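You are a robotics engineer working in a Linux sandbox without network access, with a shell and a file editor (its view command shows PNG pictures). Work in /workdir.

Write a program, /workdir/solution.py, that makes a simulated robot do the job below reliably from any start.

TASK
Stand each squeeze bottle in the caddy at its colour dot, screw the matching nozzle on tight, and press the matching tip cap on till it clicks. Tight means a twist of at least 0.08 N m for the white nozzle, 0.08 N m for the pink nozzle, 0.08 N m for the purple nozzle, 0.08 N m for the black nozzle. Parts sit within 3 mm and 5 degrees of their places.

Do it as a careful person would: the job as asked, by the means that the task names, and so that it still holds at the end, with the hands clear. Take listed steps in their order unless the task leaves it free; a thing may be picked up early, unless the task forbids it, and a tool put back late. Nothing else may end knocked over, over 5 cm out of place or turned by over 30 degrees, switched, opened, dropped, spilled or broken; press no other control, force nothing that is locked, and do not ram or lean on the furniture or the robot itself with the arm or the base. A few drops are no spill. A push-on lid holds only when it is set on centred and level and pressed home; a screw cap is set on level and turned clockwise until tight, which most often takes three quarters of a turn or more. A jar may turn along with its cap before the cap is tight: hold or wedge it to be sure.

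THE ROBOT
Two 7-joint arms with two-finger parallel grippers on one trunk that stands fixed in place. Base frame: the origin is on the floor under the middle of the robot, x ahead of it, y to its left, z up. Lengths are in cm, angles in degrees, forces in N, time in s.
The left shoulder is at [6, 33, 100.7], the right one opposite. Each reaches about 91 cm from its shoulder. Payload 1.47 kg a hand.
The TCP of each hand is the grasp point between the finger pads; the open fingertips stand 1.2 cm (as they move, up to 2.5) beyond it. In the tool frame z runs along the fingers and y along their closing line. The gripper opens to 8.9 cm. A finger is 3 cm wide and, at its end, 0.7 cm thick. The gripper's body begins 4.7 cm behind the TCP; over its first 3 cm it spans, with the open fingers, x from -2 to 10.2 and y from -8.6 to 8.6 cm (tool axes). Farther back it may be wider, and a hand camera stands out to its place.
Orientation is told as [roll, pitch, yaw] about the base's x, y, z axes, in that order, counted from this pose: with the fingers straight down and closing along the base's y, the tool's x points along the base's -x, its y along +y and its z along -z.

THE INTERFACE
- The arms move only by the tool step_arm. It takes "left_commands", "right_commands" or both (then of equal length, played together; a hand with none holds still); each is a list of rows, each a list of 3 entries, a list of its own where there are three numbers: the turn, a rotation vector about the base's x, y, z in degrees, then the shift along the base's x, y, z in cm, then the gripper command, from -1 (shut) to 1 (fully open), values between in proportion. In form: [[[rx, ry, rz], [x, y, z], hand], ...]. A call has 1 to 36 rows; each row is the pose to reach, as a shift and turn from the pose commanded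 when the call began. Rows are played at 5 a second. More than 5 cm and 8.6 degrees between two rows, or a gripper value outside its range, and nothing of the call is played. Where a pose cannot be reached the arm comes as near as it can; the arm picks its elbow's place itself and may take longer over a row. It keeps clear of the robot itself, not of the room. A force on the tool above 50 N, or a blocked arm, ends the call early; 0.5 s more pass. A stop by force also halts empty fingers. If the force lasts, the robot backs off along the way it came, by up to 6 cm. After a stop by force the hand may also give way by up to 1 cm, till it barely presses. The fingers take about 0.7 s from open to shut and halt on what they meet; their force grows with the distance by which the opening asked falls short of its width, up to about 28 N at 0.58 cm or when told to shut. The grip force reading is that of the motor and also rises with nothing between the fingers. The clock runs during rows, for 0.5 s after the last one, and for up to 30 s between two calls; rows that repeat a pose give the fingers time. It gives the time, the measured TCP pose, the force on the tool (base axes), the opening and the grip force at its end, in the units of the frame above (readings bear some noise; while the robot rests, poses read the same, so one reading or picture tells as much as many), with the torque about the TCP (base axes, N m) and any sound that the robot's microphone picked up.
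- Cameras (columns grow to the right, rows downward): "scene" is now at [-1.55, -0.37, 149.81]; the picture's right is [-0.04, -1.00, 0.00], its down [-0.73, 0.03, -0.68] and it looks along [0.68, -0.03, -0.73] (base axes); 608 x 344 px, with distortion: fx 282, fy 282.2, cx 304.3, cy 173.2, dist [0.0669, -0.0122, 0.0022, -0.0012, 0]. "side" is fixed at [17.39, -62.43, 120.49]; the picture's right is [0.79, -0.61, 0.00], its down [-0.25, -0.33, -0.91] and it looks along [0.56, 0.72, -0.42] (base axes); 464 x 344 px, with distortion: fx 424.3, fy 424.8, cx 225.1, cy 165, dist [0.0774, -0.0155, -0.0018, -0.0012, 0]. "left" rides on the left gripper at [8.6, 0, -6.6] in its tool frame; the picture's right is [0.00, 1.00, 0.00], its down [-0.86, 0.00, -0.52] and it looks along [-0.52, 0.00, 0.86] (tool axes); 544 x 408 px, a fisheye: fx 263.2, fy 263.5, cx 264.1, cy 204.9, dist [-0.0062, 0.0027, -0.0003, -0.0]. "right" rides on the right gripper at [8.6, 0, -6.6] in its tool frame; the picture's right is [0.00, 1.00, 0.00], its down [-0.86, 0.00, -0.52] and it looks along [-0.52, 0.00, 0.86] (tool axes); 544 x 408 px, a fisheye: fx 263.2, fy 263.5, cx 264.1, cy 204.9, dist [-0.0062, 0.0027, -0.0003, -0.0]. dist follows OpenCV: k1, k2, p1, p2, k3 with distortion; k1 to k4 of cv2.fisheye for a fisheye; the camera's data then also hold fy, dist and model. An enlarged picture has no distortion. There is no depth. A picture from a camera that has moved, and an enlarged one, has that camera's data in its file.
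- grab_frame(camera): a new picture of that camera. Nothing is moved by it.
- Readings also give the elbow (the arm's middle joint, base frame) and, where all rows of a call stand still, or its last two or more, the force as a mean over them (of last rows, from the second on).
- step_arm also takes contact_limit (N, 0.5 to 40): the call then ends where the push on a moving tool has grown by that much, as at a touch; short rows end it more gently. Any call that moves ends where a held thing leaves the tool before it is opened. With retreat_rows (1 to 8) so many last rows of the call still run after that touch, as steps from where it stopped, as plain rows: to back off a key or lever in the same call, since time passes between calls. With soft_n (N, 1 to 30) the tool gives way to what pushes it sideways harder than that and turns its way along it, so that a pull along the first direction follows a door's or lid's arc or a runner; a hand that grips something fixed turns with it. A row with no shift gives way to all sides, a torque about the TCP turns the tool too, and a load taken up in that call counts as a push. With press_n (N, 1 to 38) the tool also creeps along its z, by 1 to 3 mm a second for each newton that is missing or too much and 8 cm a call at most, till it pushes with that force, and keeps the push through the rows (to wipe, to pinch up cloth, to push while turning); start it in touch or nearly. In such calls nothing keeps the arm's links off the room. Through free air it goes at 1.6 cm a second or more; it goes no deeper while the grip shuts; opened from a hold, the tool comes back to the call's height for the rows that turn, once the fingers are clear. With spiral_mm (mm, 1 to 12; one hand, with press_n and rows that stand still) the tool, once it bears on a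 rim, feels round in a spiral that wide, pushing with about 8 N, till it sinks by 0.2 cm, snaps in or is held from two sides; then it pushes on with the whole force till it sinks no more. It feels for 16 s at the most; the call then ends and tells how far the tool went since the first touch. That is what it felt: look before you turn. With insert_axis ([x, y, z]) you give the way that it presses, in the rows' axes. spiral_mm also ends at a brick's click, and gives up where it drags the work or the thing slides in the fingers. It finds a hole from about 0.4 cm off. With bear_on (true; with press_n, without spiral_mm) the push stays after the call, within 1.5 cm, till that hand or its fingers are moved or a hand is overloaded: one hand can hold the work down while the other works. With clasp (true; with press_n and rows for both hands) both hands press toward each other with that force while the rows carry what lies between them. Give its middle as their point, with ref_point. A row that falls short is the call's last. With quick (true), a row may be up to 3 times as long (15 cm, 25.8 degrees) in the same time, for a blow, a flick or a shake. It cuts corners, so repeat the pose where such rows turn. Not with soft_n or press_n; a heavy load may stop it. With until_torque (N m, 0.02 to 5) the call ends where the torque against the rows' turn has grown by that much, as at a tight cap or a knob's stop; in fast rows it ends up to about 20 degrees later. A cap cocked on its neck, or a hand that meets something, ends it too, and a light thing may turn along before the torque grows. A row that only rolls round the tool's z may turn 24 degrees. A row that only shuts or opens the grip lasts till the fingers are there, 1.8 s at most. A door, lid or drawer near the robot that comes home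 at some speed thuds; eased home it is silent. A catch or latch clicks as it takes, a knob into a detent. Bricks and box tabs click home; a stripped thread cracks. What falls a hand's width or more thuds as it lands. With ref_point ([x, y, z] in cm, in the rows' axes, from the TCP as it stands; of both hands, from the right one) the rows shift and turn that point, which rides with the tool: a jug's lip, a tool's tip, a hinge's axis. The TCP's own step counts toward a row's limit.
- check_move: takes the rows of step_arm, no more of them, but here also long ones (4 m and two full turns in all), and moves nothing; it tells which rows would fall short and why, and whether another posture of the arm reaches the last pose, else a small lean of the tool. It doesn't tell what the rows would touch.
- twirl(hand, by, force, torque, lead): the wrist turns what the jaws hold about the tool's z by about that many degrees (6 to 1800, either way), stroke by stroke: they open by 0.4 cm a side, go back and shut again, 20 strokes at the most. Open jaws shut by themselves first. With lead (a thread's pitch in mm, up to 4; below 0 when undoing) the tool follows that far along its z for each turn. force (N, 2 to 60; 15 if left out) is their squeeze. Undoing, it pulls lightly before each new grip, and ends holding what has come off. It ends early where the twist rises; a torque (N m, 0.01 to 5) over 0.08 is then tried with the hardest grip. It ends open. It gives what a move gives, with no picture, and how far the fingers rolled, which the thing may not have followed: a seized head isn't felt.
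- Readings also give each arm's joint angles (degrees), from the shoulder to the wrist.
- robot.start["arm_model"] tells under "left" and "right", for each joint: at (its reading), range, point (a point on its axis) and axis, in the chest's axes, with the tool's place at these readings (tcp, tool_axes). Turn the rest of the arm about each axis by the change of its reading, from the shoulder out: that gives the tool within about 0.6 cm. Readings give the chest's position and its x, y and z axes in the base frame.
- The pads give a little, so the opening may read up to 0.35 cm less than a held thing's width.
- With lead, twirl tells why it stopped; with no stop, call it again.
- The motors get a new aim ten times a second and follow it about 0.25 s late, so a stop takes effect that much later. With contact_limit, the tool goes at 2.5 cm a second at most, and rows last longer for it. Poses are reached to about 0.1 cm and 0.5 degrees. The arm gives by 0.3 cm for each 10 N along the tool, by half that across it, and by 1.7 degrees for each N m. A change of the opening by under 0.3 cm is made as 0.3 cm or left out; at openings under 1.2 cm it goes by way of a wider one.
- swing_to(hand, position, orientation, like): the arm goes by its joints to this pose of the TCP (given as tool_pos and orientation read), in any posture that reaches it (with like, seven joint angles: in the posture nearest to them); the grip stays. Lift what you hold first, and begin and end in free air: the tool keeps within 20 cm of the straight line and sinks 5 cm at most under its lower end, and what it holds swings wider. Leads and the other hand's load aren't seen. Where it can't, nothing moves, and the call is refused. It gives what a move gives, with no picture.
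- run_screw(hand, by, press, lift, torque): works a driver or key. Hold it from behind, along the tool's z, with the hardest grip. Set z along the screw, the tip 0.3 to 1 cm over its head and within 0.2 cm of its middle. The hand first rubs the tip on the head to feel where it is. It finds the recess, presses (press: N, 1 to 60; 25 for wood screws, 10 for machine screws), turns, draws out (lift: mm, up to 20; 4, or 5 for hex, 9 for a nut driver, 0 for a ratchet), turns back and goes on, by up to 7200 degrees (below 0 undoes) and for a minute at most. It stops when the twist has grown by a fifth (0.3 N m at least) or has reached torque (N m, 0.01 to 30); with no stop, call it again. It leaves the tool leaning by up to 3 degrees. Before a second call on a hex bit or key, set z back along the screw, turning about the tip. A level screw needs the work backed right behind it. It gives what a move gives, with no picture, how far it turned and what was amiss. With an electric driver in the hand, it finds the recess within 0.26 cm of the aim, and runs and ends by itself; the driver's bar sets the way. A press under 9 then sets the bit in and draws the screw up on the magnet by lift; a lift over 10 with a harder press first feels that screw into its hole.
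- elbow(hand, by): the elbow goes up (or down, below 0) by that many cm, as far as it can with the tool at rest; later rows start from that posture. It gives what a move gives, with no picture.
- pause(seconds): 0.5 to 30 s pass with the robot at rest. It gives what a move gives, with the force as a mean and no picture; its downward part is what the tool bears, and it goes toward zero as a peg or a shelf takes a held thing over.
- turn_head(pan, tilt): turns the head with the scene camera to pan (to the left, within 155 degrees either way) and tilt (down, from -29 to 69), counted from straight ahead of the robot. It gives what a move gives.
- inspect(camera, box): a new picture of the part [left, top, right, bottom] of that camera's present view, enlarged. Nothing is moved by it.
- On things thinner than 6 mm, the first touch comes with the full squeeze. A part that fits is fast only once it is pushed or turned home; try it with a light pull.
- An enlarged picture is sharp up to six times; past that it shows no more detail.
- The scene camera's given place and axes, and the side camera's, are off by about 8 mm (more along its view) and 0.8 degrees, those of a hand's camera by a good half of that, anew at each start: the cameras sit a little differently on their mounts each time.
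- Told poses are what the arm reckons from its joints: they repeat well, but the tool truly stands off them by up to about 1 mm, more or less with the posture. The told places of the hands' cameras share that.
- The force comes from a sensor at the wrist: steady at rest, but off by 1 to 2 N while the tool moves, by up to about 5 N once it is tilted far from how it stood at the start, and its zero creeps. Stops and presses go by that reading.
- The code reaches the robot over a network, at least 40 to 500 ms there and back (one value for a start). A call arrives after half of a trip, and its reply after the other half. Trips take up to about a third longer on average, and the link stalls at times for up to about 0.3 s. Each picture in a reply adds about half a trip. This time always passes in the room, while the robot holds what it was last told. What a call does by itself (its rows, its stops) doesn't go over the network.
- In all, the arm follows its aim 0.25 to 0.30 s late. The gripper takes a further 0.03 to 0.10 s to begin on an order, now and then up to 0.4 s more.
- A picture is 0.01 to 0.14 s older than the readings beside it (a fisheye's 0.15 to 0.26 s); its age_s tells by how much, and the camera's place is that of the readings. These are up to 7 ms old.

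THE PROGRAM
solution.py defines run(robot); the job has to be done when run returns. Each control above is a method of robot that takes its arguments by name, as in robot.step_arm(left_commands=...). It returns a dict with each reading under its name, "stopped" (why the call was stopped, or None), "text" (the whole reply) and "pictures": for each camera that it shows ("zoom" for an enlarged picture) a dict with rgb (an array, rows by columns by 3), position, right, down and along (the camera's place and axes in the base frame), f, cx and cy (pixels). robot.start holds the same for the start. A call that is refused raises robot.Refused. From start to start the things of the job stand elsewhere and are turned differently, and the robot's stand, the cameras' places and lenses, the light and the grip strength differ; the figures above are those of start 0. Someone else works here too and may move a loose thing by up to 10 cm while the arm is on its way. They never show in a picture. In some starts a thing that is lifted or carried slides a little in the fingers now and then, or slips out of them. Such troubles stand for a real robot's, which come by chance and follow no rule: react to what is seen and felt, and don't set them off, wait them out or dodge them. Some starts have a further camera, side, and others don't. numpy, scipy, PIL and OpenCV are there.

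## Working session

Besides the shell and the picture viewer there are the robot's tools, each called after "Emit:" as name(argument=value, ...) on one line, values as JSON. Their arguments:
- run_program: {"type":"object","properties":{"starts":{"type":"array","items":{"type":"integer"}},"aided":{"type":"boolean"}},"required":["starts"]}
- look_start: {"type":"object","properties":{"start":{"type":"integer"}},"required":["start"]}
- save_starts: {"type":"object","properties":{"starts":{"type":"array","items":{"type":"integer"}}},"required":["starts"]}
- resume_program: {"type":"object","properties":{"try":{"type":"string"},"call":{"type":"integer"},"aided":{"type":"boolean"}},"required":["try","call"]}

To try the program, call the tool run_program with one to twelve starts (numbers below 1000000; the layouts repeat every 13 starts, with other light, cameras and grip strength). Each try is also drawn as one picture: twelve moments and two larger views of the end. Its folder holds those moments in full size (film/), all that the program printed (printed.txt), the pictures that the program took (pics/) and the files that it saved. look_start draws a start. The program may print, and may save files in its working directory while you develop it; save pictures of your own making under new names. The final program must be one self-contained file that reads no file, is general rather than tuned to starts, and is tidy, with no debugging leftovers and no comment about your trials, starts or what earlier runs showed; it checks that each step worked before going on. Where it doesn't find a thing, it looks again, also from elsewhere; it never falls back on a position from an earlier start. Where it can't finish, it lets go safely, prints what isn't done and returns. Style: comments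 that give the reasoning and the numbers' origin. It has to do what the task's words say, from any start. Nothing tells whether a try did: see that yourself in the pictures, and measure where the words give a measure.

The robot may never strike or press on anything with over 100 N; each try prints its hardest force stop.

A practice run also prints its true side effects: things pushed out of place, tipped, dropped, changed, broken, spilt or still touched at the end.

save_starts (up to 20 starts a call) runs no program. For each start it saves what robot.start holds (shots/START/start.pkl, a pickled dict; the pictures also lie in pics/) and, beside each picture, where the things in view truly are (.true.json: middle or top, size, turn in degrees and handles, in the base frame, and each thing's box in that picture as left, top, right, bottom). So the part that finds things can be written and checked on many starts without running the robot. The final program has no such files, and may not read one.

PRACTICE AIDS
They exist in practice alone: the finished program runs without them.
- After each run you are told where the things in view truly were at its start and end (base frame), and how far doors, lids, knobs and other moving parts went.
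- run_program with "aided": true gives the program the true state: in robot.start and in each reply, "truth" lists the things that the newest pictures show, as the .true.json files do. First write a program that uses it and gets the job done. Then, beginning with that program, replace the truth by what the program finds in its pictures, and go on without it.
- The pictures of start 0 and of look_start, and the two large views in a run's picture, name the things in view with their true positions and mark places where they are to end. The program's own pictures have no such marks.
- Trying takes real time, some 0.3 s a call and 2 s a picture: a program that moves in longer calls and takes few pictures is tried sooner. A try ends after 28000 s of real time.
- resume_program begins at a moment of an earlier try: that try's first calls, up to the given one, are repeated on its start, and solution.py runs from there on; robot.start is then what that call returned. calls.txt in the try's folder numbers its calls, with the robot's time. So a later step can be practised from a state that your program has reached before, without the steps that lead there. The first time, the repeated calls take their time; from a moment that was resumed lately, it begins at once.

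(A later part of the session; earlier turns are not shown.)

```bash
cd /workdir && cat src/f_move.py
```

```text
# ---------------------------------------------------------------- planning motions

class Room:
    """How near an arm comes to things, with its jaws at some opening and perhaps a part (kind, pose in the tool
    frame) in them."""

    def __init__(self, kin, blocks, opening, held=None, other=None):
        self.kin, self.blocks, self.other = kin, np.array(blocks), other
        self.hand = hand_balls(opening)
        if held is not None:
            kind, at = held
            r = kind.radius * 1.1
            axis = apply(at, np.linspace(r * 0.7, kind.length - r * 0.4, 4)[:, None] * UP)
            self.hand = np.vstack([self.hand, np.column_stack([axis, np.full(4, r)])])

    def gap(self, centres, radii):
        gap = clearance(centres, radii, self.blocks)
        if self.other is not None:
            apart = np.linalg.norm(centres[..., None, :] - self.other[0], axis=-1) - self.other[1]
            gap = np.minimum(gap, (apart.min(-1) - radii).min(-1) - 2)
        return gap

    def hand_gap(self, T):
        return self.gap(apply(T, self.hand[:, :3]), self.hand[:, 3])

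    def arm_gap(self, q):
        return self.gap(*self.kin.balls(q)[:2]) - 1.8       # the links' sizes and the counter's place are known only roughly

    def whole_gap(self, q):
        _, _, R, tcp = self.kin.balls(q)
        hand = np.einsum("nij,mj->nmi", R, self.hand[:, :3]) + tcp[:, None]
        return np.minimum(self.arm_gap(q), self.gap(hand, self.hand[:, 3]))

    def strain(self, q):
        """A posture's cost: near a joint's limit, near things, with the elbow nearly straight or swung far out."""
        q = np.atleast_2d(q)
        return (1.5 * (20 - self.kin.slack(q)).clip(0) + 8 * (4 - self.arm_gap(q)).clip(0) + (50 - q[:, 3]).clip(0)
                + 0.1 * np.abs(q[:, 2]))

    def through(self, q, poses):
        """The highest strain on straight moves from posture q through these poses; infinite if they cannot be made."""
        passed = [q]
        for T in poses:
            passed.append(self.kin.follow(passed[-1], T))
            if passed[-1] is None:
                return math.inf
        passed = np.array(passed)
        return self.strain(passed).max() if self.arm_gap(passed).min() > 0 else math.inf

    def stances(self, poses):
        """(cost, posture) pairs at the first pose from which straight moves lead through the others."""
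        if min(self.hand_gap(T) for T in poses) < 0 or not len(self.kin.postures(poses[-1])):
            return []
        q, found = self.kin.postures(poses[0]), []
        q = q[self.arm_gap(q) > 0] if len(q) else q
        q = q[np.argsort(self.strain(q))] if len(q) else q
        for _ in range(12):
            if len(q):
                found.append((self.through(q[0], poses[1:]), q[0]))
                q = q[np.abs(q - q[0]).max(1) > 18]
        return sorted((f for f in found if f[0] < math.inf), key=lambda f: f[0])

    def along(self, start, poses, stances):
        """Postures from `start` to one of the stances that keep the tool on these poses: the shortest way through
        all postures of all the poses, so that the elbow and the wrist may change sides on the way."""
        layers = [start[None]]
        ends = np.minimum(self.whole_gap(np.array([start, stances[0][1]])) - 0.1, 0.7)
        for T in poses:
            margin = min([0.7] + [e for e, P in zip(ends, (poses[0], poses[-1])) if math.dist(T[:3, 3], P[:3, 3]) < 5])
            for nearer in range(0, 13, 2):          # some turns of the tool are in reach only nearer to the robot
                q = self.kin.postures(shifted(T, [-nearer, 0, 0]))
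                if len(q) > 3:
                    break
            if not len(q) or self.hand_gap(shifted(T, [-nearer, 0, 0])) < margin:
                return None
            layers.append(q[self.arm_gap(q) > min(margin, 0.3)])
        layers.append(np.array([q for _, q in stances]))
        nodes, layer = np.vstack(layers), np.repeat(range(len(layers)), [len(q) for q in layers])
        a, b = spatial.cKDTree(nodes).query_pairs(24, p=np.inf, output_type="ndarray").T
        keep = np.abs(layer[a] - layer[b]) < 2
        a, b, toll = a[keep], b[keep], 1 + self.strain(nodes) / 25
        lengths = (np.linalg.norm(nodes[a] - nodes[b], axis=1) + 0.01) * (toll[a] + toll[b]) / 2
        graph = sparse.csr_matrix((lengths, (a, b)), shape=(len(nodes),) * 2)
        far, previous = sparse.csgraph.dijkstra(graph, directed=False, indices=0, return_predecessors=True)
        total = far[-len(stances):] + 8 * np.array([cost for cost, _ in stances])
        if not np.isfinite(total.min()):
            return None
        way = [len(nodes) - len(stances) + total.argmin()]
        while way[-1]:
            way.append(previous[way[-1]])
        return nodes[way[::-1]]

    def hops(self, way, stray):
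        """Cut a way into swings that are clear, and short enough for the tool to stray little from a straight line."""
        gaps, hops, i = self.whole_gap(way), [], 0
        while i < len(way) - 1:
            for j in range(len(way) - 1, i, -1):
                if np.abs(way[j] - way[i]).max() < 45:
                    q = np.linspace(way[i], way[j], 12)
                    tcp = self.kin.links(q)[3]
                    off = tcp - np.linspace(tcp[0], tcp[-1], 12)
                    straight = np.linalg.norm(off, axis=1).max() < stray and off[:, 2].min() > -2
                    if straight and self.whole_gap(q).min() > min(1.5 if j > i + 1 else 0.3, gaps[i] - 0.15, gaps[j] - 0.15):
                        break
            else:
                return None
            hops.append(way[j])
            i = j
        return hops

    def route(self, start, goal, stances, carrying):
        """Swings from posture `start` to a stance at the pose `goal`. A part is carried as low as can be, so that it
        does not fall far if it slips."""
        here = self.kin.tool_pose(start)
        x, y, z, w = Rotation.from_matrix(goal[:3, :3] @ here[:3, :3].T).as_quat()
        twist = wrap(2 * math.degrees(math.atan2(z, w)))
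        level = turned(goal, -twist * UP, goal[:3, 3])
        size = max(math.dist(here[:3, 3], goal[:3, 3]) / 3, np.linalg.norm(rotvec(level[:3, :3] @ here[:3, :3].T)) / 10)
        # The tool may swing round the upright either way, and while, before or after it tilts and travels.
        for (rise, back), timing, turn in itertools.product(((0, 0), (3, 0), (6, 0), (4, 6), (10, 3), (16, 6), (24, 6)), (0, 1, -1),
                                                            (twist, twist - math.copysign(360, twist))):
            shares = np.linspace(0, 1, int(max(size, abs(turn) / 12) * (1 + abs(timing))) + 2)
            poses = [between(here, level, np.clip((1 + abs(timing)) * s - (timing > 0), 0, 1)) for s in shares]
            poses = [turned(T, UP * turn * np.clip((1 + abs(timing)) * s - (timing < 0), 0, 1), T[:3, 3]) for T, s in zip(poses, shares)]
            lifts, aside = np.linspace(0, 1, rise // 3 + 1)[:-1], np.array([-back, 0, rise])
            poses = ([shifted(here, aside * s) for s in lifts] + [shifted(T, aside) for T in poses]
                     + [shifted(goal, aside * s) for s in lifts[::-1]])
            way = self.along(start, poses, stances)
            hops = None if way is None else self.hops(way, 2.5 if carrying else 7)
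            if hops is not None:
                return hops
        # Failing that: rise and draw back, swing the joints straight over, and come down again.
        for (rise, back), (_, q) in itertools.product(((0, 0), (6, 4), (12, 8), (20, 12), (28, 16)), stances):
            legs = [[start], [q]]
            for leg, s in itertools.product(legs, (0.25, 0.5, 0.75, 1)):
                further = self.kin.follow(leg[-1], shifted(self.kin.tool_pose(leg[0]), [-back * s, 0, rise * s]))
                leg += [further] if further is not None and rise else []
            way = np.array([*legs[0], *np.linspace(legs[0][-1], legs[1][-1], 30)[1:-1], *legs[1][::-1]])
            hops = self.hops(way, 7) if self.whole_gap(way)[3:-3].min() > 1.5 else None
            if hops is not None:
                return hops
        return None


# ---------------------------------------------------------------- grasps

HOVER = 6.0             # over a part, high enough for the open fingers to clear it and the camera to see it
ABOVE = 4.0             # over its place, where the held part clears the pocket, the neck or the tip by 1.5 cm or more
STROKE_OPENING = 3.5    # the jaws between two turns of a nozzle, nearly 0.5 cm clear of it on either side
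STAND_BACK = 10.0       # from there, the camera sees that place beyond the fingertips

# Along a part's axis: the middle of what the pads grip, and how low the fingers may reach and still clear the caddy,
# the bottle's shoulder or the nozzle's skirt when the part is in place.
GRIP_AT = {BOTTLE: (4.5, 3.5), NOZZLE: (0.72, -0.45), CAP: (0.75, -0.35)}
# How high each part's base ends over the base of the one under it (for a nozzle: when set on, before it is turned).
SEAT = {BOTTLE: 0.0, NOZZLE: 7.2, CAP: 2.38}


def pinch(kind, foot, az, lean):
    """The tool at an upright part, the fingers' lower corner at the height of `foot` and just past the axis."""
    R = tool_axes(az, lean)
    return pose(R, foot + heading(az) * min(0.3, 0.06 * lean - 1.5) - R @ [-1.5, 0, tip_reach(2 * kind.radius)])


def floor_for(kind):
    """The lowest that the fingertips' corners (balls of 0.36 cm) go; near a bottle they need not come so near the table."""
    return TABLE + 0.36 + (0.8 if kind is BOTTLE else 0.14)


def straddle(kind, T, opening, lean, roll):
    """The tool across a lying part, leaning along it and rolled about it, with the fingertips just off the table;
    None if the pads would hold too little of it."""
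    (middle, low), az, tip = GRIP_AT[kind], azimuth(T[:3, 2]), tip_reach(2 * kind.radius)
    point, axis, side = apply(T, UP * middle), T[:3, 2], rot(heading(az) * roll)
    R, down = side @ tool_axes(az, lean), side @ -UP
    corners = np.array([(x, y * (opening / 2 + 0.35), tip - 0.36) for x in (-1.21, 1.21) for y in (-1, 1)]) @ R.T
    tcp = point + down * (floor_for(kind) - point[2] - corners[:, 2].min()) / down[2]
    s = np.arange(-6, 6, 0.05)
    x, _, z = ((point + s[:, None] * axis - tcp) @ R).T
    padded = s[(np.abs(x) < 1.4) & (z < tip - 0.3) & (z > tip - 3.2)]
    if len(padded) * 0.05 < 1.5:
        return None
    along = max(-padded.mean(), low - middle + 0.36 - ((tcp + corners - point) @ axis).min())
    return pose(R, tcp + heading(az) * along / (heading(az) @ axis))


def nip(kind, T, az, lean, off, width):
    """The tool at a part that is hard to get at, `off` cm aside of the pads' middle; None if it would hold too little."""
    R, tip = tool_axes(az, lean), tip_reach(width)
    point = apply(T, UP * GRIP_AT[kind][0] if width < kind.length and T[2, 2] > -0.7 else kind.middle)
    lowest = min((R @ [x, 0, tip - 0.36])[2] for x in (-1.21, 1.21))
    z = max(tip - 1.5, (point[2] - floor_for(kind) + lowest - off * R[2, 0]) / R[2, 2])
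    depth = -0.1 if kind is CAP and width == kind.length else 0.28      # a cap's flat ends offer a hold above its axis
    return pose(R, point - R @ [off, 0, z]) if z < tip - depth else None


def grasps(kind, T):
    """Ways to take a part that rests at T, as (cost, tool pose, opening), cheapest first."""
    found, az = [], azimuth(T[:3, 2] if lies(T) else T[:3, 0])
    for extra, spare in ((0, 1.4), (12, 0.7)):
        opening = 2 * kind.radius + spare
        if lies(T):
            for lean, roll in itertools.product((-30, -20, -12, 0, 15, 30, 45), (0,) if kind is BOTTLE else (0, -8, 8, -16, 16)):
                cost = extra + 2.5 * abs(roll) + (1.0 if kind is CAP else 0.15) * abs(lean)
                found.append((cost, straddle(kind, T, opening, lean, roll), opening))
        else:
            for turn, lean, low in itertools.product(az + np.arange(0, 360, 90) if kind is BOTTLE else range(-105, 106, 15),
                                                     (38, 48, 58, 68), (3.5, 4.4) if kind is BOTTLE else (0.02,)):
                cost = extra + 0.4 * abs(lean - 48) + 8 * (low > 4) + 0.05 * abs(wrap(turn))
                found.append((cost, pinch(kind, np.r_[T[:2, 3], TABLE + low], turn, lean), opening))
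        # A part that was dropped may lie against something. It is then taken by the pads' edge, or by its two ends.
        for turn, lean, off in itertools.product(range(0, 360, 90 if lies(T) or kind is BOTTLE else 30),
                                                 (0, 8, 15, 25, 38, 50), (0, 0.6, 1.1, -1.0)):
            width = kind.length if lies(T) and turn % 180 else 2 * kind.radius
            if width < kind.length or abs(T[2, 2]) < 0.2:
                cost = 40 + extra + 0.2 * lean + 10 * abs(off) + 10 * (width == kind.length)
                found.append((cost, nip(kind, T, az + turn, lean, off, width), min(FULL_OPEN, width + spare)))
    return sorted((grasp for grasp in found if grasp[1] is not None), key=lambda grasp: grasp[0])


def pinched(kind, tool, T):
    """The pose in the tool frame of the part at T, once the pads have brought it to the middle and square to them."""
    at = np.linalg.inv(tool) @ T
    axis = unit(at[:3, 2] * [1, 0, 1] + 1e-9)
    R = at[:3, :3] if abs(at[1, 2]) > 0.7 else np.column_stack([np.cross([0, 1, 0], axis), [0, 1, 0], axis])
    return pose(R, apply(at, kind.middle) * [1, 0, 1] - R @ kind.middle)


def span(kind, grip):
    """The width between the pads of a part that is held across, or by its ends."""
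    return kind.length if abs(grip[1, 2]) > 0.7 else 2 * kind.radius


def fits_on(kind, grip):
    """Whether a part that is held so can be set in its place: when it is upright, the camera is on top, the fingers lean
    between 30 degrees and level, and they leave its lower end free."""
    corners = [(x, 0, tip_reach(2 * kind.radius) - 0.36) for x in (-1.21, 1.21)]
    lowest = apply(np.linalg.inv(grip), corners)[:, 2].min() - 0.36
    return grip[0, 2] > 0.5 and grip[2, 2] < 0.04 and lowest > GRIP_AT[kind][1] - 0.2


def effort(q, stances):
    """The cost of the best stance, counting the joints' travel from posture q."""
    return min(cost + 0.06 * np.linalg.norm(stance - q) for cost, stance in stances)


def descent(tool):
    """The poses on the way down to a part on the table."""
    return [shifted(tool, UP * HOVER), shifted(tool, UP * 2), tool]


def stroke(foot, az, lean, sweep):
    """The poses on the way down to a nozzle on its bottle, and through one clockwise stroke."""
    poses = [pinch(NOZZLE, foot, az - a, lean) for a in np.linspace(0, sweep, 6)]
    return [shifted(poses[0], UP * HOVER), *poses]


def approach(tool):
    """The poses on the way to setting a part down: standing back to look, above the place, and at it."""
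    back = shifted(tool, UP * 1.5 - tool[:3, 2] * STAND_BACK)
    above = shifted(tool, UP * ABOVE)
    return [back, between(back, above, 0.5), above, tool]


class Planner:
    """Chooses the arm, the grasp and the postures for a part's way from the table to its place."""

    def __init__(self, scene, kins):
        self.scene, self.kins = scene, kins

    def goal(self, kind, colour):
        """The part's pose in its place."""
        under = self.scene.built[colour][-1][1] if kind.level else self.scene.seat(colour)
        return pose(self.scene.caddy[:3, :3], under[:3, 3] + UP * SEAT[kind])

    def placings(self, hand, kind, colour, grip):
        """For a part held at `grip` (its pose in the tool frame): pairs of its pose in its place and the stances for that."""
        goal, found = self.goal(kind, colour), []
        room = Room(self.kins[hand], self.scene.blocks(without=colour), 2 * kind.radius + 0.8)
        tool = goal @ np.linalg.inv(grip)
        square = azimuth(goal[:3, 1]) - azimuth(np.cross(UP, tool[:3, 1]))
        for az in (0, -90, 90) if kind is BOTTLE else range(-75, 76, 15):
            at = turned(goal, UP * (round(square / 90) * 90 + az if kind is BOTTLE else square + az), goal[:3, 3])
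            stances = room.stances(approach(at @ np.linalg.inv(grip)))
            if stances:
                found.append((at, [(cost + 0.15 * abs(az), q) for cost, q in stances]))
        return found

    def picking(self, hand, tool, opening, blocks):
        return Room(self.kins[hand], blocks, opening).stances(descent(tool))

    def direct(self, kind, colour, T, blocks, at_work):
        """The cheapest (cost, hand, tool pose, opening, stances) for taking the part at T straight to its place."""
        best, placed = (math.inf,), {}
        for cost, tool, opening in grasps(kind, T):
            grip = pinched(kind, tool, T)
            for hand in self.kins if cost < best[0] and fits_on(kind, grip) else ():
                stances = self.picking(hand, tool, opening, blocks)
                if stances:
                    key = hand, round(grip[2, 2], 2)
                    if key not in placed:
                        placed[key] = self.placings(hand, kind, colour, grip)
                    if placed[key]:
                        onward = [stance for _, ways in placed[key] for stance in ways]
                        stances = sorted(((own + effort(q, onward), q) for own, q in stances), key=lambda stance: stance[0])
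                        total = cost + stances[0][0] + 8 * (hand != at_work)
                        best = min(best, (total, hand, tool, opening, stances), key=lambda plan: plan[0])
        return best

    def clearings(self, kind, blocks):
        """Free places on the table for a part, best first: in the middle of both arms' reach, and with room around."""
        scene = self.scene
        x, y = np.meshgrid(np.arange(scene.front + 7, 68, 1.5), np.arange(-24, min(scene.left - 8, 24), 1.5))
        spots = np.column_stack([x.ravel(), y.ravel(), np.full(x.size, TABLE + 0.5)])
        around = [b for b in blocks if b[6] > TABLE + 0.5]
        free = clearance(spots[:, None], np.array([kind.length / 2]), around)
        cost = 0.25 * np.hypot(spots[:, 0] - 60, spots[:, 1] - scene.caddy[1, 3] / 3) - free.clip(max=5)
        chosen = []
        for i in np.argsort(cost):
            if free[i] > 1.5 and len(chosen) < 5 and all(math.dist(spots[i], other) > 5 for other in chosen):
                chosen.append(spots[i])
        return chosen

    def detour(self, kind, colour, T, blocks):
        """For a part with no direct way: (hand, tool pose, opening, stances, a pose on the table that has one)."""
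        picks = {}          # the best for each hand and each way that the part may point in it
        for cost, tool, opening in grasps(kind, T):
            for hand in self.kins:
                key = hand, *pinched(kind, tool, T)[:3, 2].round(1)
                if key not in picks and len(picks) < 12 and (stances := self.picking(hand, tool, opening, blocks)):
                    picks[key] = cost + stances[0][0], hand, tool, opening, stances
        tilt = 0 if T[2, 2] > 0.7 else 90
        turns = [0, 35, -35, 70, -70, 100, -100, 180] if tilt else [0, -25, 25, 45] if kind is BOTTLE else [0]
        for spot, az in itertools.product(self.clearings(kind, blocks) if picks else (), turns):
            rest = kind.resting(spot, az, tilt)
            if self.direct(kind, colour, rest, blocks, None)[0] < 100:
                for _, hand, tool, opening, stances in sorted(picks.values(), key=lambda pick: pick[0]):
                    if self.settings(hand, kind, rest, pinched(kind, tool, T), blocks):
                        return hand, tool, opening, stances, rest
        return None

    def settings(self, hand, kind, rest, grip, blocks):
        """Tool poses, each with its stances, that put a held part down at `rest`, or as near over it as the fingers allow."""
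        for lift in (0, 0.4, 1, 1.6):
            step = 180 if lies(rest) else 90 if kind is BOTTLE else 30
            tools = [shifted(rest @ pose(rot(UP * a), np.zeros(3)) @ np.linalg.inv(grip), UP * lift) for a in range(0, 360, step)]
            found = [(tool, stances) for tool in tools if (stances := self.picking(hand, tool, span(kind, grip) + 0.8, blocks))]
            if found:
                return found
        return []

    def strokes(self, colour, foot, at_work):
        """The best (hand, lean, azimuth, sweep, stances) for turning a nozzle clockwise, stroke by stroke."""
        best, blocks = (math.inf,), self.scene.blocks(without=colour)
        options = [(0.8 * (70 - sweep) + 0.5 * abs(lean - 48) + 8 * (hand != at_work), hand, lean, az, sweep) for hand in self.kins
                   for lean in (36, 48, 60) for az in range(-45, 91, 15) for sweep in (70, 55, 40, 25)]
        for cost, hand, lean, az, sweep in sorted(options):
            if cost < best[0]:
                stances = Room(self.kins[hand], blocks, STROKE_OPENING).stances(stroke(foot, az, lean, sweep))
                if stances and cost + stances[0][0] < best[0]:
                    best = (cost + stances[0][0], hand, lean, az, sweep, stances)
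        return best[1:]
```

```bash
cd /workdir && cat src/g_hand.py src/x_log.py
```

```text
# ---------------------------------------------------------------- an arm with its hand and camera

# The hand camera as it is meant to be mounted: its right, down and along axes and its place, in the tool frame.
MOUNT = pose(np.array([[0, 1, 0], [-0.8557, 0, -0.5174], [-0.5174, 0, 0.8557]]).T, [8.6, 0, -6.6])
# Openings, and the boxes of the camera's picture that show the fingers at them.
FINGER_BOXES = {FULL_OPEN: [(80, 235, 200, 355), (335, 235, 455, 355)], 5.0: [(165, 215, 365, 355)], 1.5: [(204, 215, 324, 335)]}


class Arm:
    def __init__(self, robot, hand):
        self.robot, self.hand = robot, hand
        self.kin = Kinematics(robot.start, hand)
        self.lens = robot.start["pictures"][hand]
        self.mount = None           # the camera's true pose in the tool frame
        self.opening = FULL_OPEN    # as ordered
        self.held = None            # the kind of part in the jaws, and its pose in the tool frame
        self.read(robot.start)

    def read(self, reply, aim=None):
        def get(name):
            return np.array(reply[f"{self.hand}_{name}"])

        self.T = pose(Rotation.from_euler("xyz", get("orientation"), degrees=True).as_matrix() @ DOWN, get("tool_pos"))
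        self.q, self.width, self.torque = get("joint angles"), float(get("grip_width")), get("wrist_torque")
        self.force = get("mean force" if f"{self.hand}_mean force" in reply else "contact_force")
        self.stopped, self.text = reply["stopped"], reply["text"]
        # Rows count from the pose last ordered. A stop resets that; else the arm ends within a millimetre of it, by
        # chance on either side, so only a little of the difference is taken up.
        self.aim = self.T if aim is None or self.stopped else between(aim, self.T, 0.25)
        if self.held is not None and self.width < 0.75 * span(*self.held):
            kind, self.held = self.held[0], None
            raise Trouble(f"the {kind.name} is no longer between the fingers")

    def play(self, poses, **options):
        rows = [[rotvec(T[:3, :3] @ self.aim[:3, :3].T).tolist(), (T[:3, 3] - self.aim[:3, 3]).tolist(), self.opening / FULL_OPEN * 2 - 1]
                for T in poses]
        try:
            self.read(self.robot.step_arm(**{f"{self.hand}_commands": rows}, **options), poses[-1])
        except self.robot.Refused as refusal:
            raise Trouble(f"the {self.hand} arm refuses a move: {refusal}") from None
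        if self.stopped is not None and (not options or "blocked" in self.stopped):
            raise Trouble(f"the {self.hand} arm was stopped: {self.stopped}")

    def jaws(self, opening):
        self.opening = opening
        self.play([self.aim])

    def line(self, T, step=1.5, **options):
        """A straight move. It ends with two rows at rest, since a picture is up to 0.26 s older than its readings."""
        shift, turn = apart(self.aim, T)
        n = min(34, max(1, math.ceil(max(shift / step, turn / 6))))
        self.play([between(self.aim, T, min(1, i / n)) for i in range(1, n + 3)], **options)

    def reach(self, T):
        for _ in range(3):
            self.line(T)
            shift, turn = apart(self.T, T)
            if shift < 0.2 and turn < 1:
                return
        if shift > 0.4 or turn > 2.5:
            raise Trouble(f"the {self.hand} hand stays {shift:.1f} cm and {turn:.0f} degrees short of its aim")

    def touches(self, T, step):
        """Go toward T, but stop at a touch; 3.5 N is just over what the force reading is off by in motion."""
        self.line(T, step, contact_limit=3.5)
        return self.stopped is not None

    def swing(self, q, splits=2):
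        T = self.kin.tool_pose(q)
        with warnings.catch_warnings():
            warnings.simplefilter("ignore")         # a level tool has many equal sets of angles; any will do
            angles = Rotation.from_matrix(T[:3, :3] @ DOWN).as_euler("xyz", degrees=True)
        try:
            self.read(self.robot.swing_to(hand=self.hand, position=T[:3, 3].tolist(), orientation=angles.tolist(), like=q.tolist()), T)
        except self.robot.Refused:
            if not splits:
                raise Trouble(f"the {self.hand} arm refuses a swing") from None
            self.swing((self.q + q) / 2, splits - 1)
            self.swing(q, splits - 1)
        if self.stopped is not None:
            raise Trouble(f"the {self.hand} arm was stopped on its way")

    def screens(self):
        return [(self.T, finger_shape(self.width) + knuckles(self.width))]

    def zoom(self, box, camera):
        return View(self.robot.inspect(camera=self.hand, box=[int(b) for b in box])["pictures"]["zoom"], camera)

    def look(self, point, radius):
        """An enlarged picture of what lies within `radius` of the point. A box under 92 pixels shows no more detail."""
        camera, lens = self.T @ self.mount, self.lens
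        x, y, z = apply(np.linalg.inv(camera), point)
        middle = [lens["cx"], lens["cy"]] + lens["f"] * math.atan2(math.hypot(x, y), z) * unit(np.array([x, y]))
        half = np.clip(lens["f"] * math.atan2(radius, math.hypot(x, y, z)), 46, 190)
        middle = middle.clip(half, np.array(lens["rgb"].shape[1::-1]) - half)
        return self.zoom([*(middle - half), *(middle + half)], camera)

    def calibrate(self):
        """The camera sits up to 1 cm off its told place; find it from how it sees the fingers at three openings."""
        views = []
        for opening, boxes in FINGER_BOXES.items():
            self.jaws(opening)
            self.line(self.aim)
            views += [(self.zoom(box, MOUNT), self.width) for box in boxes]
        best = (0.55, None)         # the true place scores over 0.7; a finger's other edges can mislead to about 0.4
        for guess in np.vstack([np.zeros(3), np.eye(3), -np.eye(3)]):
            T = pose(np.eye(3), 0.7 * guess)
            for shift, turn in ((0.9, 0), (0.4, 1.2), (0.1, 0.5)):
                sights = [(view, finger_shape(w), [(T, [cuboid((-2, 2), (-8, 8), (-9, tip_reach(w) - 3.05))])]) for view, w in views]
                T, score = fit(T, sights, np.eye(3) * shift, np.eye(3) * turn if turn else ())
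            best = max(best, (score, T), key=lambda result: result[0])
            if best[0] > 0.7:
                break
        if best[1] is None:
            raise Trouble(f"the {self.hand} camera does not show the fingers clearly")
        self.mount = np.linalg.inv(best[1]) @ MOUNT

    def grip(self, kind, T):
        """Shut the jaws on the part at T. The pads bring it to the middle, and square to themselves."""
        grip, opening = pinched(kind, self.T, T), self.opening
        self.jaws(0)
        if abs(self.width - span(kind, grip)) > 0.25:
            width = self.width
            self.jaws(opening)
            raise Trouble(f"the jaws shut to {width:.2f} cm, which is not a {kind.name}'s width")
        self.held = kind, grip

    def release(self):
        if self.held is not None:
            width, self.held = span(*self.held), None
            self.jaws(width + 0.8)

    def review_grip(self):
        """See how the part sits between the pads, where it may have slid or swung. Returns how far it has moved."""
        kind, grip = self.held
        T, (x, y, z) = self.T @ grip, self.T[:3, :3].T
        view = self.look(apply(T, kind.middle), 0.6 * kind.length + 1)
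        T, _ = fit(T, [(view, kind.shape, self.screens())], [x * 0.6, z * 0.6], [y * 12], UP * GRIP_AT[kind][0])
        self.held = kind, np.linalg.inv(self.T) @ T
        return apart(grip, self.held[1])

    def twist(self, point):
        """The torque on the tool about the upright through that point."""
        return self.torque[2] + np.cross(self.T[:3, 3] - point, self.force)[2] / 100




# ================= dev layer (never in the final file)
import pickle, time, sys, os, copy, traceback
np.set_printoptions(precision=2,suppress=True,linewidth=200)
EV=[]; LOG=open('log.txt','w'); TR={}; N=[0]; T0=time.time(); LIMIT=[int(x) for x in open('/workdir/limit.txt').read().split()]
def log(*a): print(f'{N[0]:4d}',*a,file=LOG,flush=True)
_print=print
def print(*a,**k):
    if 'file' not in k: log('>>>',*a)
    _print(*a,**k)
def tkey(t): return (t['centre'],t['yaw'],t['tilt'],t['foot_top_z'])
class Proxy:
    def __init__(s,r): s.r=r; s.Refused=r.Refused; s.start=r.start; s.note(r.start)
    def note(s,r):
        for t in r.get('truth') or []:
            if any(k in t['name'] for k in ('squeeze','nozzle','tip cap','caddy')): TR[t['name']]=t
    def __getattr__(s,name):
        def call(**k):
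            N[0]+=1
            if N[0]>LIMIT[0] or time.time()-T0>LIMIT[1]: raise SystemError('dev limit')
            try: r=getattr(s.r,name)(**k)
            except s.Refused as e: log(name,'REFUSED',str(e)[:200]); raise
            s.note(r); s.last=r; h=k.get('hand') or k.get('camera') or ('left' if 'left_commands' in k else 'right')
            EV.append(('call',N[0],name,{a:b for a,b in k.items() if 'commands' not in a},{a:b for a,b in r.items() if a not in('pictures',)}))
            extra=[l[:170] for l in r['text'].split('\n') if l and not l.startswith(('left_','right_','chest','head','t:','right joints','left joints','stops so','truth'))]
            if name!='inspect':
                g=lambda n:np.array(r[f'{h}_{n}'])
                log(f"{r['t']:.0f}s",name[:2],h[0],len(k.get(h+'_commands',[])),g('tool_pos'),'w',g('grip_width'),'F',np.array(r.get(h+'_mean force',g('contact_force'))),'Mz',g('wrist_torque')[2],
                    ('dq %.0f'%np.abs(g('joint angles')-k['like']).max()) if 'like' in k else '',{a:b for a,b in k.items() if a in('contact_limit','until_torque')} or '',extra or '')
            return r
        return call
_zoom=Arm.zoom
def zoom(s,box,camera):
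    v=_zoom(s,box,camera); v.n=N[0]; EV.append(('view',N[0],camera.copy(),s.T.copy(),s.width,s.hand,s.robot.last.get('truth'))); v.truth=s.robot.last.get('truth') or []
    return v
Arm.zoom=zoom
_fit=fit
def fit(T,sights,shifts,turns=(),pivot=(0,0,0)):
    R,sc=_fit(T,sights,shifts,turns,pivot); fr=sys._getframe(1); who=fr.f_code.co_name.replace('<genexpr>','close_look'); shape=sights[0][1]
    kind=next((k for k in (BOTTLE,NOZZLE,CAP) if k.shape is shape),None); nm=kind.name if kind else 'caddy' if shape is CADDY_MARKS else 'finger'
    if who!='recognise':
        EV.append(('fit',N[0],who,nm,T,R,sc,[(v.n,[(a,[p.points for p in ps]) for a,ps in scr]) for v,_,scr in sights],np.array(shifts),np.array(turns),pivot))
        log('   fit',who,nm,'%.2f'%sc,'moved %.2f %.1f'%apart(T,R),terr(sights[-1][0],kind,R) if nm!='finger' else '')
    return R,sc
def terr(v,kind,T):
    mid=apply(T,kind.middle) if kind else T[:3,3]+UP*1.6
    ts=[t for t in v.truth if (kind.name if kind else 'caddy') in t['name']]
    if not ts: return ''
    t=min(ts,key=lambda t:math.dist(t['centre'],mid)); tilt=math.degrees(math.acos(np.clip(T[2,2],-1,1)))
    return f"{t['name']} err {mid-t['centre']} tilt {tilt:.1f}/{t['tilt']} yaw {wrap(azimuth(T[:3,0] if tilt<45 else T[:3,2])-t['yaw'],90):.1f}"
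_rec=recognise
def recognise(view,mask,kind,spot,screens=()):
    sc,T=_rec(view,mask,kind,spot,screens); EV.append(('rec',view.n,kind.name,spot,sc,T)); log('   rec',view.n,kind.name,spot,'%.2f'%sc,terr(view,kind,T) if T is not None else '')
    return sc,T
KINDS={k.name:k for k in (BOTTLE,NOZZLE,CAP)}
def state(j):
    sc=j.scene
    return dict(n=N[0],start=j.start0,arm=j.arm.hand,arms={h:(a.mount,a.opening,a.held and (a.held[0].name,a.held[1])) for h,a in j.arms.items()},wood=j.wood,
        job=copy.deepcopy({k:getattr(j,k) for k in('tight','parked','turned','troubles','in_doubt')}),other=np.packbits(sc.other),
        scene=copy.deepcopy({k:v for k,v in vars(sc).items() if k in('front','left','caddy','leaflet','pocket','litter')}),
        loose={(k.name,c):T for (k,c),T in sc.loose.items()},built={c:[(k.name,T) for k,T in p] for c,p in sc.built.items()})
def restore(sc,st):
    vars(sc).update(st['scene']); sc.built={c:[(KINDS[k],T) for k,T in p] for c,p in st['built'].items()}
    sc.loose={(KINDS[k],c):T for (k,c),T in st['loose'].items()}; sc.other=np.unpackbits(st['other']).reshape(MAP_CELLS)>0
def wrapm(name):
    f=getattr(Job,name)
    def g(j,*a,**k):
        if name in('survey','screw','pick'): EV.append(('state',N[0],name,state(j)))
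        log('==',name,*[getattr(x,'name',x) for x in a if isinstance(x,(str,Kind,int))]); t=time.time()
        try: return f(j,*a,**k)
        except Trouble: raise
        except Exception: log(traceback.format_exc()); raise
    setattr(Job,name,g)
for _n in ('survey','pick','place','screw','put_down','park','audit'): wrapm(_n)
_init=Job.__init__
def init(j,robot):
    st=None
    if 'arm_model' not in robot.start:
        tr,n=open('/workdir/resume.txt').read().split()[:2]
        st=[e[3] for e in pickle.load(open(f'/workdir/runs/{tr}/ev.pkl','rb')) if e[0]=='state' and e[1]==int(n)][0]
        robot.start={**st['start'],**robot.start,'pictures':st['start']['pictures']}; N[0]=st['n']
    _init(j,robot); j.start0={k:robot.start[k] for k in('arm_model','chest axes','chest position')}
    j.start0['pictures']={h:{**robot.start['pictures'][h],'rgb':np.broadcast_to(np.uint8(0),(408,544,1))} for h in('left','right')}
    if st:
        j.arm=j.arms[st['arm']]; j.wood=st['wood']; vars(j).update(st['job']); restore(j.scene,st)
        for h,(m,o,held) in st['arms'].items(): a=j.arms[h]; a.mount=m; a.opening=o; a.held=held and (KINDS[held[0]],held[1])
Job.__init__=init
_run=run
def run(robot):
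    t=time.time()
    try: _run(Proxy(robot))
    finally:
        pickle.dump(EV,open('ev.pkl','wb')); print(f'{N[0]} calls, {time.time()-t:.0f}s real, cpu {time.process_time():.0f}s')
```

```bash
cd /workdir && cat src/h_job.py
```

```text
# ---------------------------------------------------------------- the job

TRIES = 5               # failures allowed for each part in each of the two rounds
ASIDE = (0, -14, 8)     # after a trouble, the next look is taken from the next of these places (cm to the left)
PITCH = 0.3             # of the nozzles' thread
RUN_DOWN = 0.75         # how far a nozzle sinks from being set on to being tight: two and a half turns
TIGHT = 0.18            # N m: the 0.08 asked for, plus the most that the reading shows on a nozzle that still runs freely
# How far over its seat a part first meets the rim of the pocket, the neck or the tip; and how far over it it may stop.
ENTRY = {BOTTLE: (2.3, 0.4), NOZZLE: (0.4, 0.25), CAP: (1.15, 0.45)}
# Where to try a part that lands on the rim. A pocket leaves 0.1 cm a side, and the pictures are about as good as that;
# they are worst along the line of sight, which is roughly x.
DITHER = 0.13 * np.array([(0, 0, 0), (-1, 0, 0), (1, 0, 0), (0, 1, 0), (0, -1, 0), (-2, 0, 0), (-1, 1, 0), (-1, -1, 0), (1, 1, 0), (1, -1, 0)])


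class Job:
    def __init__(self, robot):
        self.arms = {hand: Arm(robot, hand) for hand in ("left", "right")}
        self.arm = self.arms["right"]               # the one at work; the other is parked
        self.scene = Scene()
        self.planner = Planner(self.scene, {hand: arm.kin for hand, arm in self.arms.items()})
        self.wood = None                            # the table's colour
        self.parked = set()
        self.turned = dict.fromkeys(COLOURS, 0.0)   # how far each nozzle has been turned
        self.tight = set()
        self.troubles = 0
        self.in_doubt = False                       # whether the parts in the caddy have to be checked

    # -------- getting about

    def room(self, blocks):
        arm, = (arm for arm in self.arms.values() if arm is not self.arm)
        centres, radii, _, _ = arm.kin.balls(arm.q)
        hand = hand_balls(arm.width)
        other = np.vstack([centres[0], apply(arm.T, hand[:, :3])]), np.r_[radii, hand[:, 3]]
        return Room(self.arm.kin, blocks, self.arm.width, self.arm.held, other)

    def go(self, poses, stances=None):
        """Bring the tool to the first pose, in a posture from which straight moves lead through the others.
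        A swing may end in another posture than the one asked for: then see whether that will do, or plan anew."""
        arm, room = self.arm, self.room(self.scene.blocks())
        stances = stances or room.stances(poses)
        for _ in range(5):
            hops = room.route(arm.q, poses[0], stances, arm.held is not None) if stances else None
            if hops is None:
                break
            for q in hops:
                arm.swing(q)
                if np.abs(arm.q - q).max() > 15:
                    break
            if q is hops[-1]:
                if np.abs(arm.q - q).max() <= 15 or room.through(arm.q, poses) < math.inf:
                    return arm.reach(poses[0])
                stances = [stance for stance in stances if np.abs(stance[1] - q).max() > 1]
        raise Trouble(f"the {arm.hand} arm finds no clear way")

    def park(self):
        side = 1 if self.arm.hand == "left" else -1
        self.go([pose(tool_axes(20 * side, 15), [33, 48 * side, 110])])
        self.parked.add(self.arm.hand)

    def overlook(self, x, y, lean):
        """Hold the camera 42 cm over the table; returns its y."""
        R, y = tool_axes(0, lean), y + ASIDE[self.troubles % len(ASIDE)]
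        self.go([pose(R, [x, y, TABLE + 42] - R @ MOUNT[:3, 3])])
        return y

    def use(self, hand):
        for other in self.arms.keys() - self.parked - {hand}:
            self.arm = self.arms[other]
            self.park()
        self.arm = self.arms[hand]
        self.parked.discard(hand)
        if self.arm.mount is None:
            self.overlook(60, 0, 55)        # with the bright table behind the dark fingers
            self.arm.calibrate()
        return self.arm

    # -------- looking

    def survey(self):
        """Look at the whole table, since anything on it may have been moved."""
        scene, arm = self.scene, self.use(self.arm.hand)
        y = 8 if scene.left is None else scene.left - 26
        self.overlook(59, y, 22)
        arm.jaws(FULL_OPEN)
        view = arm.look([62, y, TABLE], 40)
        middle = view.project([(x, y + across, TABLE) for x in range(54, 73) for across in range(-12, 13)])
        self.wood = np.median(sample(view.smooth, middle[None])[0], axis=0)
        scene.update(view, self.wood, grown(silhouette(view, *arm.screens()[0]), 3))
        if self.in_doubt:
            self.audit()
        for colour in COLOURS:              # bottles are the tallest things in the hand's way
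            if not scene.built[colour]:
                self.find(BOTTLE, colour)

    def find(self, kind, colour):
        """The pose of a loose part, or None; the hand is where the survey was taken."""
        def examine(spot):
            view = self.arm.look(spot, max(5, kind.length))
            # Close-ups are exposed differently, so colours are judged by the wood that they show themselves.
            wood = tints(view.smooth, self.wood)["wood"]
            wood = np.median(view.smooth[wood], axis=0) if wood.mean() > 0.15 else self.wood
            return recognise(view, tints(view.smooth, wood)[colour], kind, spot, self.scene.standing())

        if (kind, colour) not in self.scene.loose:
            self.scene.search(kind, colour, examine)
        return self.scene.loose.get((kind, colour))

    def audit(self):
        """Check the top part of each stack; one that is not there but on the table has to be fitted again."""
        for colour, parts in self.scene.built.items():
            if parts and fit(parts[-1][1], [self.sight(len(parts) - 1, colour)], np.eye(3) * 0.7)[1] < 0.4:
                kind = parts[-1][0]
                print(f"the {colour} {kind.name} is not clearly seen in its place")
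                if self.find(kind, colour) is not None:
                    parts.pop()
                    if kind is NOZZLE:
                        self.tight.discard(colour)
        self.in_doubt = False

    def close_look(self, kind, colour, T):
        """The pose of a loose part from the hand just over it. From afar its turn may have been misjudged, and a cap's
        two ends look nearly alike."""
        spot = apply(T, kind.middle)
        sights = [(self.arm.look(spot, 0.6 * kind.length + 1.5), kind.shape, self.arm.screens() + self.scene.standing())]
        turns = [UP * 10] if kind is BOTTLE or lies(T) else []
        guesses = [UP * 0] + [sign * 1.4 * turn for turn in turns for sign in (1, -1)] + [T[:3, 1] * 180] * (kind is CAP)
        seen, edges = max((fit(turned(T, guess, spot), sights, FLAT * 0.8, turns, kind.middle) for guess in guesses), key=lambda f: f[1])
        if edges < 0.4:
            raise Trouble(f"the {colour} {kind.name} is not where it was")
        if apart(seen, T)[1] > 30:
            self.scene.loose[kind, colour] = seen
            raise Trouble(f"the {colour} {kind.name} points another way than it seemed")
        return seen

    def sight(self, level, colour):
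        """A close-up of the caddy (level -1) or of a part in it, as `fit` takes it."""
        arm, scene = self.arm, self.scene
        screens = arm.screens() + ([(arm.T @ arm.held[1], arm.held[0].shape)] if arm.held else [])
        if level < 0:
            return arm.look(scene.seat(colour)[:3, 3] + UP * 2, 8), CADDY_MARKS, screens + scene.standing()
        kind, T = scene.built[colour][level]
        screens += [part for part in scene.standing() if part[0] is not T] + [(scene.caddy, CADDY_BODY)]
        return arm.look(apply(T, UP * kind.length * 0.7), 0.4 * kind.length + 1.8), kind.shape, screens

    def locate(self, level, colour, sights):
        """Correct the pose of the caddy (level -1) or of a part in it."""
        scene = self.scene
        kind, T = scene.built[colour][level] if level >= 0 else (None, scene.caddy)
        found, edges = fit(T, sights, np.diag([0.7, 0.7, 0.06]), [UP * (5 if kind else 1)] if level < 1 else [])
        if edges < (0.3 if kind else 0.55):
            raise Trouble(f"the {colour} {kind.name if kind else 'pocket'} is not seen in its place")
        if kind:
            scene.built[colour][level] = kind, found
        else:
            scene.caddy = found

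    # -------- moving parts

    def pick(self, kind, colour, hand, tool, opening, stances):
        arm = self.use(hand)
        arm.jaws(opening)
        self.go(descent(tool), stances)
        T = self.scene.loose.pop((kind, colour))
        seen = self.close_look(kind, colour, T)
        tool = seen @ np.linalg.inv(T) @ tool
        # The neighbours' places are from afar, hence up to half a centimetre off.
        if self.room(self.scene.blocks()).hand_gap(tool) < -0.6:
            raise Trouble(f"there is less room round the {colour} {kind.name} than it seemed")
        arm.reach(shifted(tool, UP * HOVER))
        try:
            if arm.touches(tool, 0.4):
                raise Trouble(f"the fingers touched something on their way down to the {colour} {kind.name}")
            arm.grip(kind, seen)
            arm.line(shifted(tool, UP * 3))
        except Trouble:
            arm.jaws(opening)
            arm.line(shifted(tool, UP * HOVER))
            raise

    def put_down(self, kind, rests):
        """Set the held part on the table, at the first of these poses that can be reached."""
        arm = self.arm
        for rest in rests:
            ways = self.planner.settings(arm.hand, kind, rest, arm.held[1], self.scene.blocks())
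            if ways:
                tool, stances = min(ways, key=lambda way: effort(arm.q, way[1]))
                self.go(descent(tool), stances)
                arm.line(shifted(tool, UP * 1.5))
                arm.touches(shifted(tool, -UP * 0.2), 0.15)
                arm.release()
                return arm.line(shifted(tool, UP * HOVER))
        raise Trouble(f"there is no place to put the {kind.name} down")

    def let_go(self):
        """Put down what the hand holds, on a free part of the table."""
        if self.arm.held is not None:
            kind, grip = self.arm.held
            spots = self.planner.clearings(kind, self.scene.blocks())
            ways = [(0, 0)], [(az, 90) for az in (0, 45, -45, 90, -90, 180)]
            self.put_down(kind, [kind.resting(spot, *way) for group in (ways if grip[2, 2] < -0.5 else ways[::-1])
                                 for spot in spots for way in group])

    def place(self, kind, colour):
        """Carry the held part to its place and seat it there."""
        arm = self.arm

        def tool_at(goal):
            """The tool's pose with the part in its place as now known, turned as the goal is."""
            now = self.planner.goal(kind, colour)
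            turn = wrap(azimuth(now[:3, 0]) - azimuth(goal[:3, 0]), 90) if kind is BOTTLE else 0
            return pose(rot(UP * turn) @ goal[:3, :3], now[:3, 3]) @ np.linalg.inv(arm.held[1])

        for _ in range(4):
            ways = self.planner.placings(arm.hand, kind, colour, arm.held[1])
            if not ways:
                raise Trouble(f"the {colour} {kind.name} cannot reach its place as it is held")
            goal, stances = min(ways, key=lambda way: effort(arm.q, way[1]))
            self.go(approach(tool_at(goal)), stances)
            if arm.review_grip()[1] > 5:
                continue
            sights = [self.sight(kind.level - 1, colour)]
            self.locate(kind.level - 1, colour, sights)
            back, _, above, _ = approach(tool_at(goal))
            arm.reach(above)
            try:
                arm.review_grip()
                self.locate(kind.level - 1, colour, sights + [self.sight(kind.level - 1, colour)])
                tool = self.seat(kind, tool_at(goal))
                if tool is not None:
                    self.scene.built[colour].append((kind, tool @ arm.held[1]))
                    arm.release()
            finally:
                arm.line(above)
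                arm.line(back)
            if arm.held is None:
                return self.locate(kind.level, colour, [self.sight(kind.level, colour)])
        raise Trouble(f"the {colour} {kind.name} does not go into its place")

    def seat(self, kind, aim):
        """Lower the held part till it is felt to sit at the right height; a cap is then pressed home. Returns the tool's
        pose with the part seated, or None."""
        arm, (entry, play) = self.arm, ENTRY[kind]
        for offset in DITHER:
            tool = shifted(aim, offset)
            arm.reach(shifted(tool, UP * (entry + 0.6)))
            if not arm.touches(shifted(tool, -UP * 0.8), 0.15):
                return None
            if arm.T[2, 3] - tool[2, 3] < play:
                return tool if kind is not CAP or self.press_home() else None
            arm.line(shifted(tool, UP * (entry + 0.6)))
        return None

    def press_home(self):
        """Press on in steps of about 3 N till the cap clicks, which takes some 10 N."""
        arm, touch = self.arm, self.arm.force[2]
        for _ in range(12):
            if "snap" in arm.text or arm.force[2] - touch > 24:
                break
            arm.line(shifted(arm.aim, -UP * 0.3))
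        return "snap" in arm.text

    def screw(self, colour):
        """Turn the nozzle clockwise, stroke by stroke, till it is tight. The square pocket keeps the bottle still."""
        built = self.scene.built[colour]
        height = built[0][1][2, 3] + SEAT[NOZZLE] - RUN_DOWN
        foot = np.r_[built[1][1][:2, 3], height + 0.15]
        plan = self.planner.strokes(colour, foot, self.arm.hand)
        if not plan:
            raise Trouble(f"there is no room to turn the {colour} nozzle")
        hand, lean, az, sweep, stances = plan
        arm = self.use(hand)
        arm.jaws(STROKE_OPENING)
        self.go(stroke(foot, az, lean, sweep), stances)
        self.locate(1, colour, [self.sight(1, colour)])
        foot[:2] = built[1][1][:2, 3]
        over, start, *_ = stroke(foot, az, lean, sweep)
        arm.reach(over)
        try:
            if arm.touches(start, 0.4):
                raise Trouble(f"the fingers touched something on their way down to the {colour} nozzle")
            twist = self.run_down(colour, start, foot, sweep)
        finally:
            arm.release()
            arm.line(shifted(arm.aim, UP * HOVER))
            built[1] = NOZZLE, pose(built[1][1][:3, :3], [*foot[:2], height + max(0, RUN_DOWN - PITCH * self.turned[colour] / 360)])
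        # A nozzle that jams on its thread would feel tight too, but stand higher.
        seen, edges = fit(built[1][1], [self.sight(1, colour)], np.diag([0.05, 0.05, 0.8]))
        if edges < 0.3 or seen[2, 3] > height + RUN_DOWN / 2:
            raise Trouble(f"the {colour} nozzle is not seen right down on its bottle")
        built[1] = NOZZLE, pose(seen[:3, :3], [*foot[:2], height])
        print(f"{colour} nozzle: turned by {self.turned[colour]:.0f} degrees, to a twist of {twist:.2f} N m")
        self.tight.add(colour)

    def run_down(self, colour, start, foot, sweep):
        """Strokes from the pose `start` about the upright through `foot`; returns the twist reached."""
        def at(angle):
            return shifted(turned(start, -UP * angle, foot), -UP * PITCH * angle / 360)

        arm, met, before = self.arm, False, 0.0
        room, full = self.room(self.scene.blocks(without=colour)), 360 * RUN_DOWN / PITCH
        for _ in range(round(1.3 * full / sweep) + 12):
            if room.through(arm.q, [at(a) for a in np.linspace(0, sweep, 6)]) == math.inf:
                raise Trouble("the elbow has wandered, so that a stroke would not be clear")
            free, near = arm.twist(foot), self.turned[colour] > full - 200
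            arm.grip(NOZZLE, self.scene.built[colour][1][1])
            if met:
                # A stop by torque lets the arm go slack, so the twist is measured at rest; it grows 0.03 N m a degree.
                for angle in np.arange(2, 24, 2):
                    arm.play([at(angle)])
                    rise = arm.twist(foot) - free
                    if rise > TIGHT + 0.03 or (angle > 12 and rise < 0.08):
                        break
            else:
                # Slowly near the end, since a stop takes effect a quarter of a second late. Before that the limit is
                # wider, because the reading drifts by 0.1 N m as the wrist turns.
                rows = math.ceil(sweep / (3 if near else 6))
                arm.play([at(sweep * (i + 1) / rows) for i in range(rows)], until_torque=0.22 if near else 0.35)
            angle, twist, met = apart(arm.T, start)[1], arm.twist(foot), arm.stopped is not None
            self.turned[colour] += angle
            arm.release()
            twist -= arm.twist(foot)
            # A weak grip slips at little more than TIGHT; the noise does not reach 0.13 twice running.
            if twist > TIGHT or min(twist, before) > 0.13:
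                return twist
            met, before = met or (near and twist > 0.11), twist
            arm.play([at(a) for a in np.linspace(angle, 0, 2 + int(angle / 8))[1:]])
        raise Trouble(f"the {colour} nozzle does not come tight in {self.turned[colour]:.0f} degrees")

    # -------- the order of the work

    def due(self, kind, colour):
        """Whether this part is the next that its bottle lacks."""
        count = len(self.scene.built[colour])
        if kind is NOZZLE:
            return count in (1, 2) and colour not in self.tight
        return count == kind.level and (kind is BOTTLE or colour in self.tight)

    def choose(self, kind, colours):
        """The part that is easiest to take, which makes room round the others: (colour, pick, halfway pose)."""
        poses = {colour: T for colour in colours if (T := self.find(kind, colour)) is not None}
        blocks = {colour: self.scene.blocks(taking=(kind, colour)) for colour in poses}
        plans = {colour: self.planner.direct(kind, colour, T, blocks[colour], self.arm.hand) for colour, T in poses.items()}
        for colour in sorted(plans, key=lambda colour: plans[colour][0]):
            if plans[colour][0] < math.inf:
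                return colour, plans[colour][1:], None
            plan = self.planner.detour(kind, colour, poses[colour], blocks[colour])
            if plan:
                return colour, plan[:4], plan[4]
            del self.scene.loose[kind, colour]          # perhaps misjudged, so look at it afresh
        raise Trouble(f"no {' or '.join(colours)} {kind.name} is {'within reach' if poses else 'in sight'}")

    def fit_all(self, kind):
        tries = dict.fromkeys(COLOURS, 0)
        while colours := [colour for colour in COLOURS if self.due(kind, colour) and tries[colour] < TRIES]:
            try:
                self.let_go()
                self.survey()
                begun = [colour for colour in colours if len(self.scene.built[colour]) > kind.level]
                colours = begun[:1] or [colour for colour in colours if self.due(kind, colour)]
                if colours and not begun:
                    colour, plan, halfway = self.choose(kind, colours)
                    colours = [colour]
                    self.pick(kind, colour, *plan)
                    if halfway is not None:
                        self.put_down(kind, [halfway])
                        print(f"{colour} {kind.name}: moved to where it can be taken")
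                        continue
                    if kind is NOZZLE:
                        self.turned[colour] = 0.0
                    self.place(kind, colour)
                    print(f"{colour} {kind.name}: in place")
                if colours and kind is NOZZLE:
                    self.screw(colours[0])
            except Trouble as trouble:
                print(f"trouble: {trouble}")
                self.troubles, self.in_doubt = self.troubles + 1, True
            finally:
                tries.update({colour: tries[colour] + 1 for colour in colours})

    def undone(self, colour):
        count = len(self.scene.built[colour])
        steps = {"bottle stood in the caddy": count > 0, "nozzle screwed tight": colour in self.tight, "tip cap pressed on": count > 2}
        return [step for step, done in steps.items() if not done]

    def work(self):
        """All bottles, then all nozzles, then all caps; a second round is for what a last look shows to be missing."""
        for _ in range(2):
            for kind in (BOTTLE, NOZZLE, CAP):
                self.fit_all(kind)
            self.let_go()
            self.in_doubt = True
            self.survey()
            if not any(self.undone(colour) for colour in COLOURS):
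                return

    def set_down_here(self):
        """The last resort for a part that is still held: lower it till it touches, and open the jaws."""
        arm, over = self.arm, self.arm.T
        if arm.held is not None:
            arm.touches(shifted(over, UP * (TABLE - over[2, 3])), 0.5)
            arm.release()
            arm.line(over)


def run(robot):
    job = Job(robot)
    for step in (job.work, job.let_go, job.set_down_here, job.park):
        try:
            step()
        except (Trouble, robot.Refused) as trouble:
            print(f"trouble: {trouble}")
    for colour in COLOURS:
        undone = job.undone(colour)
        print(f"{colour}: NOT DONE: {', '.join(undone)}" if undone else f"{colour}: done")
```

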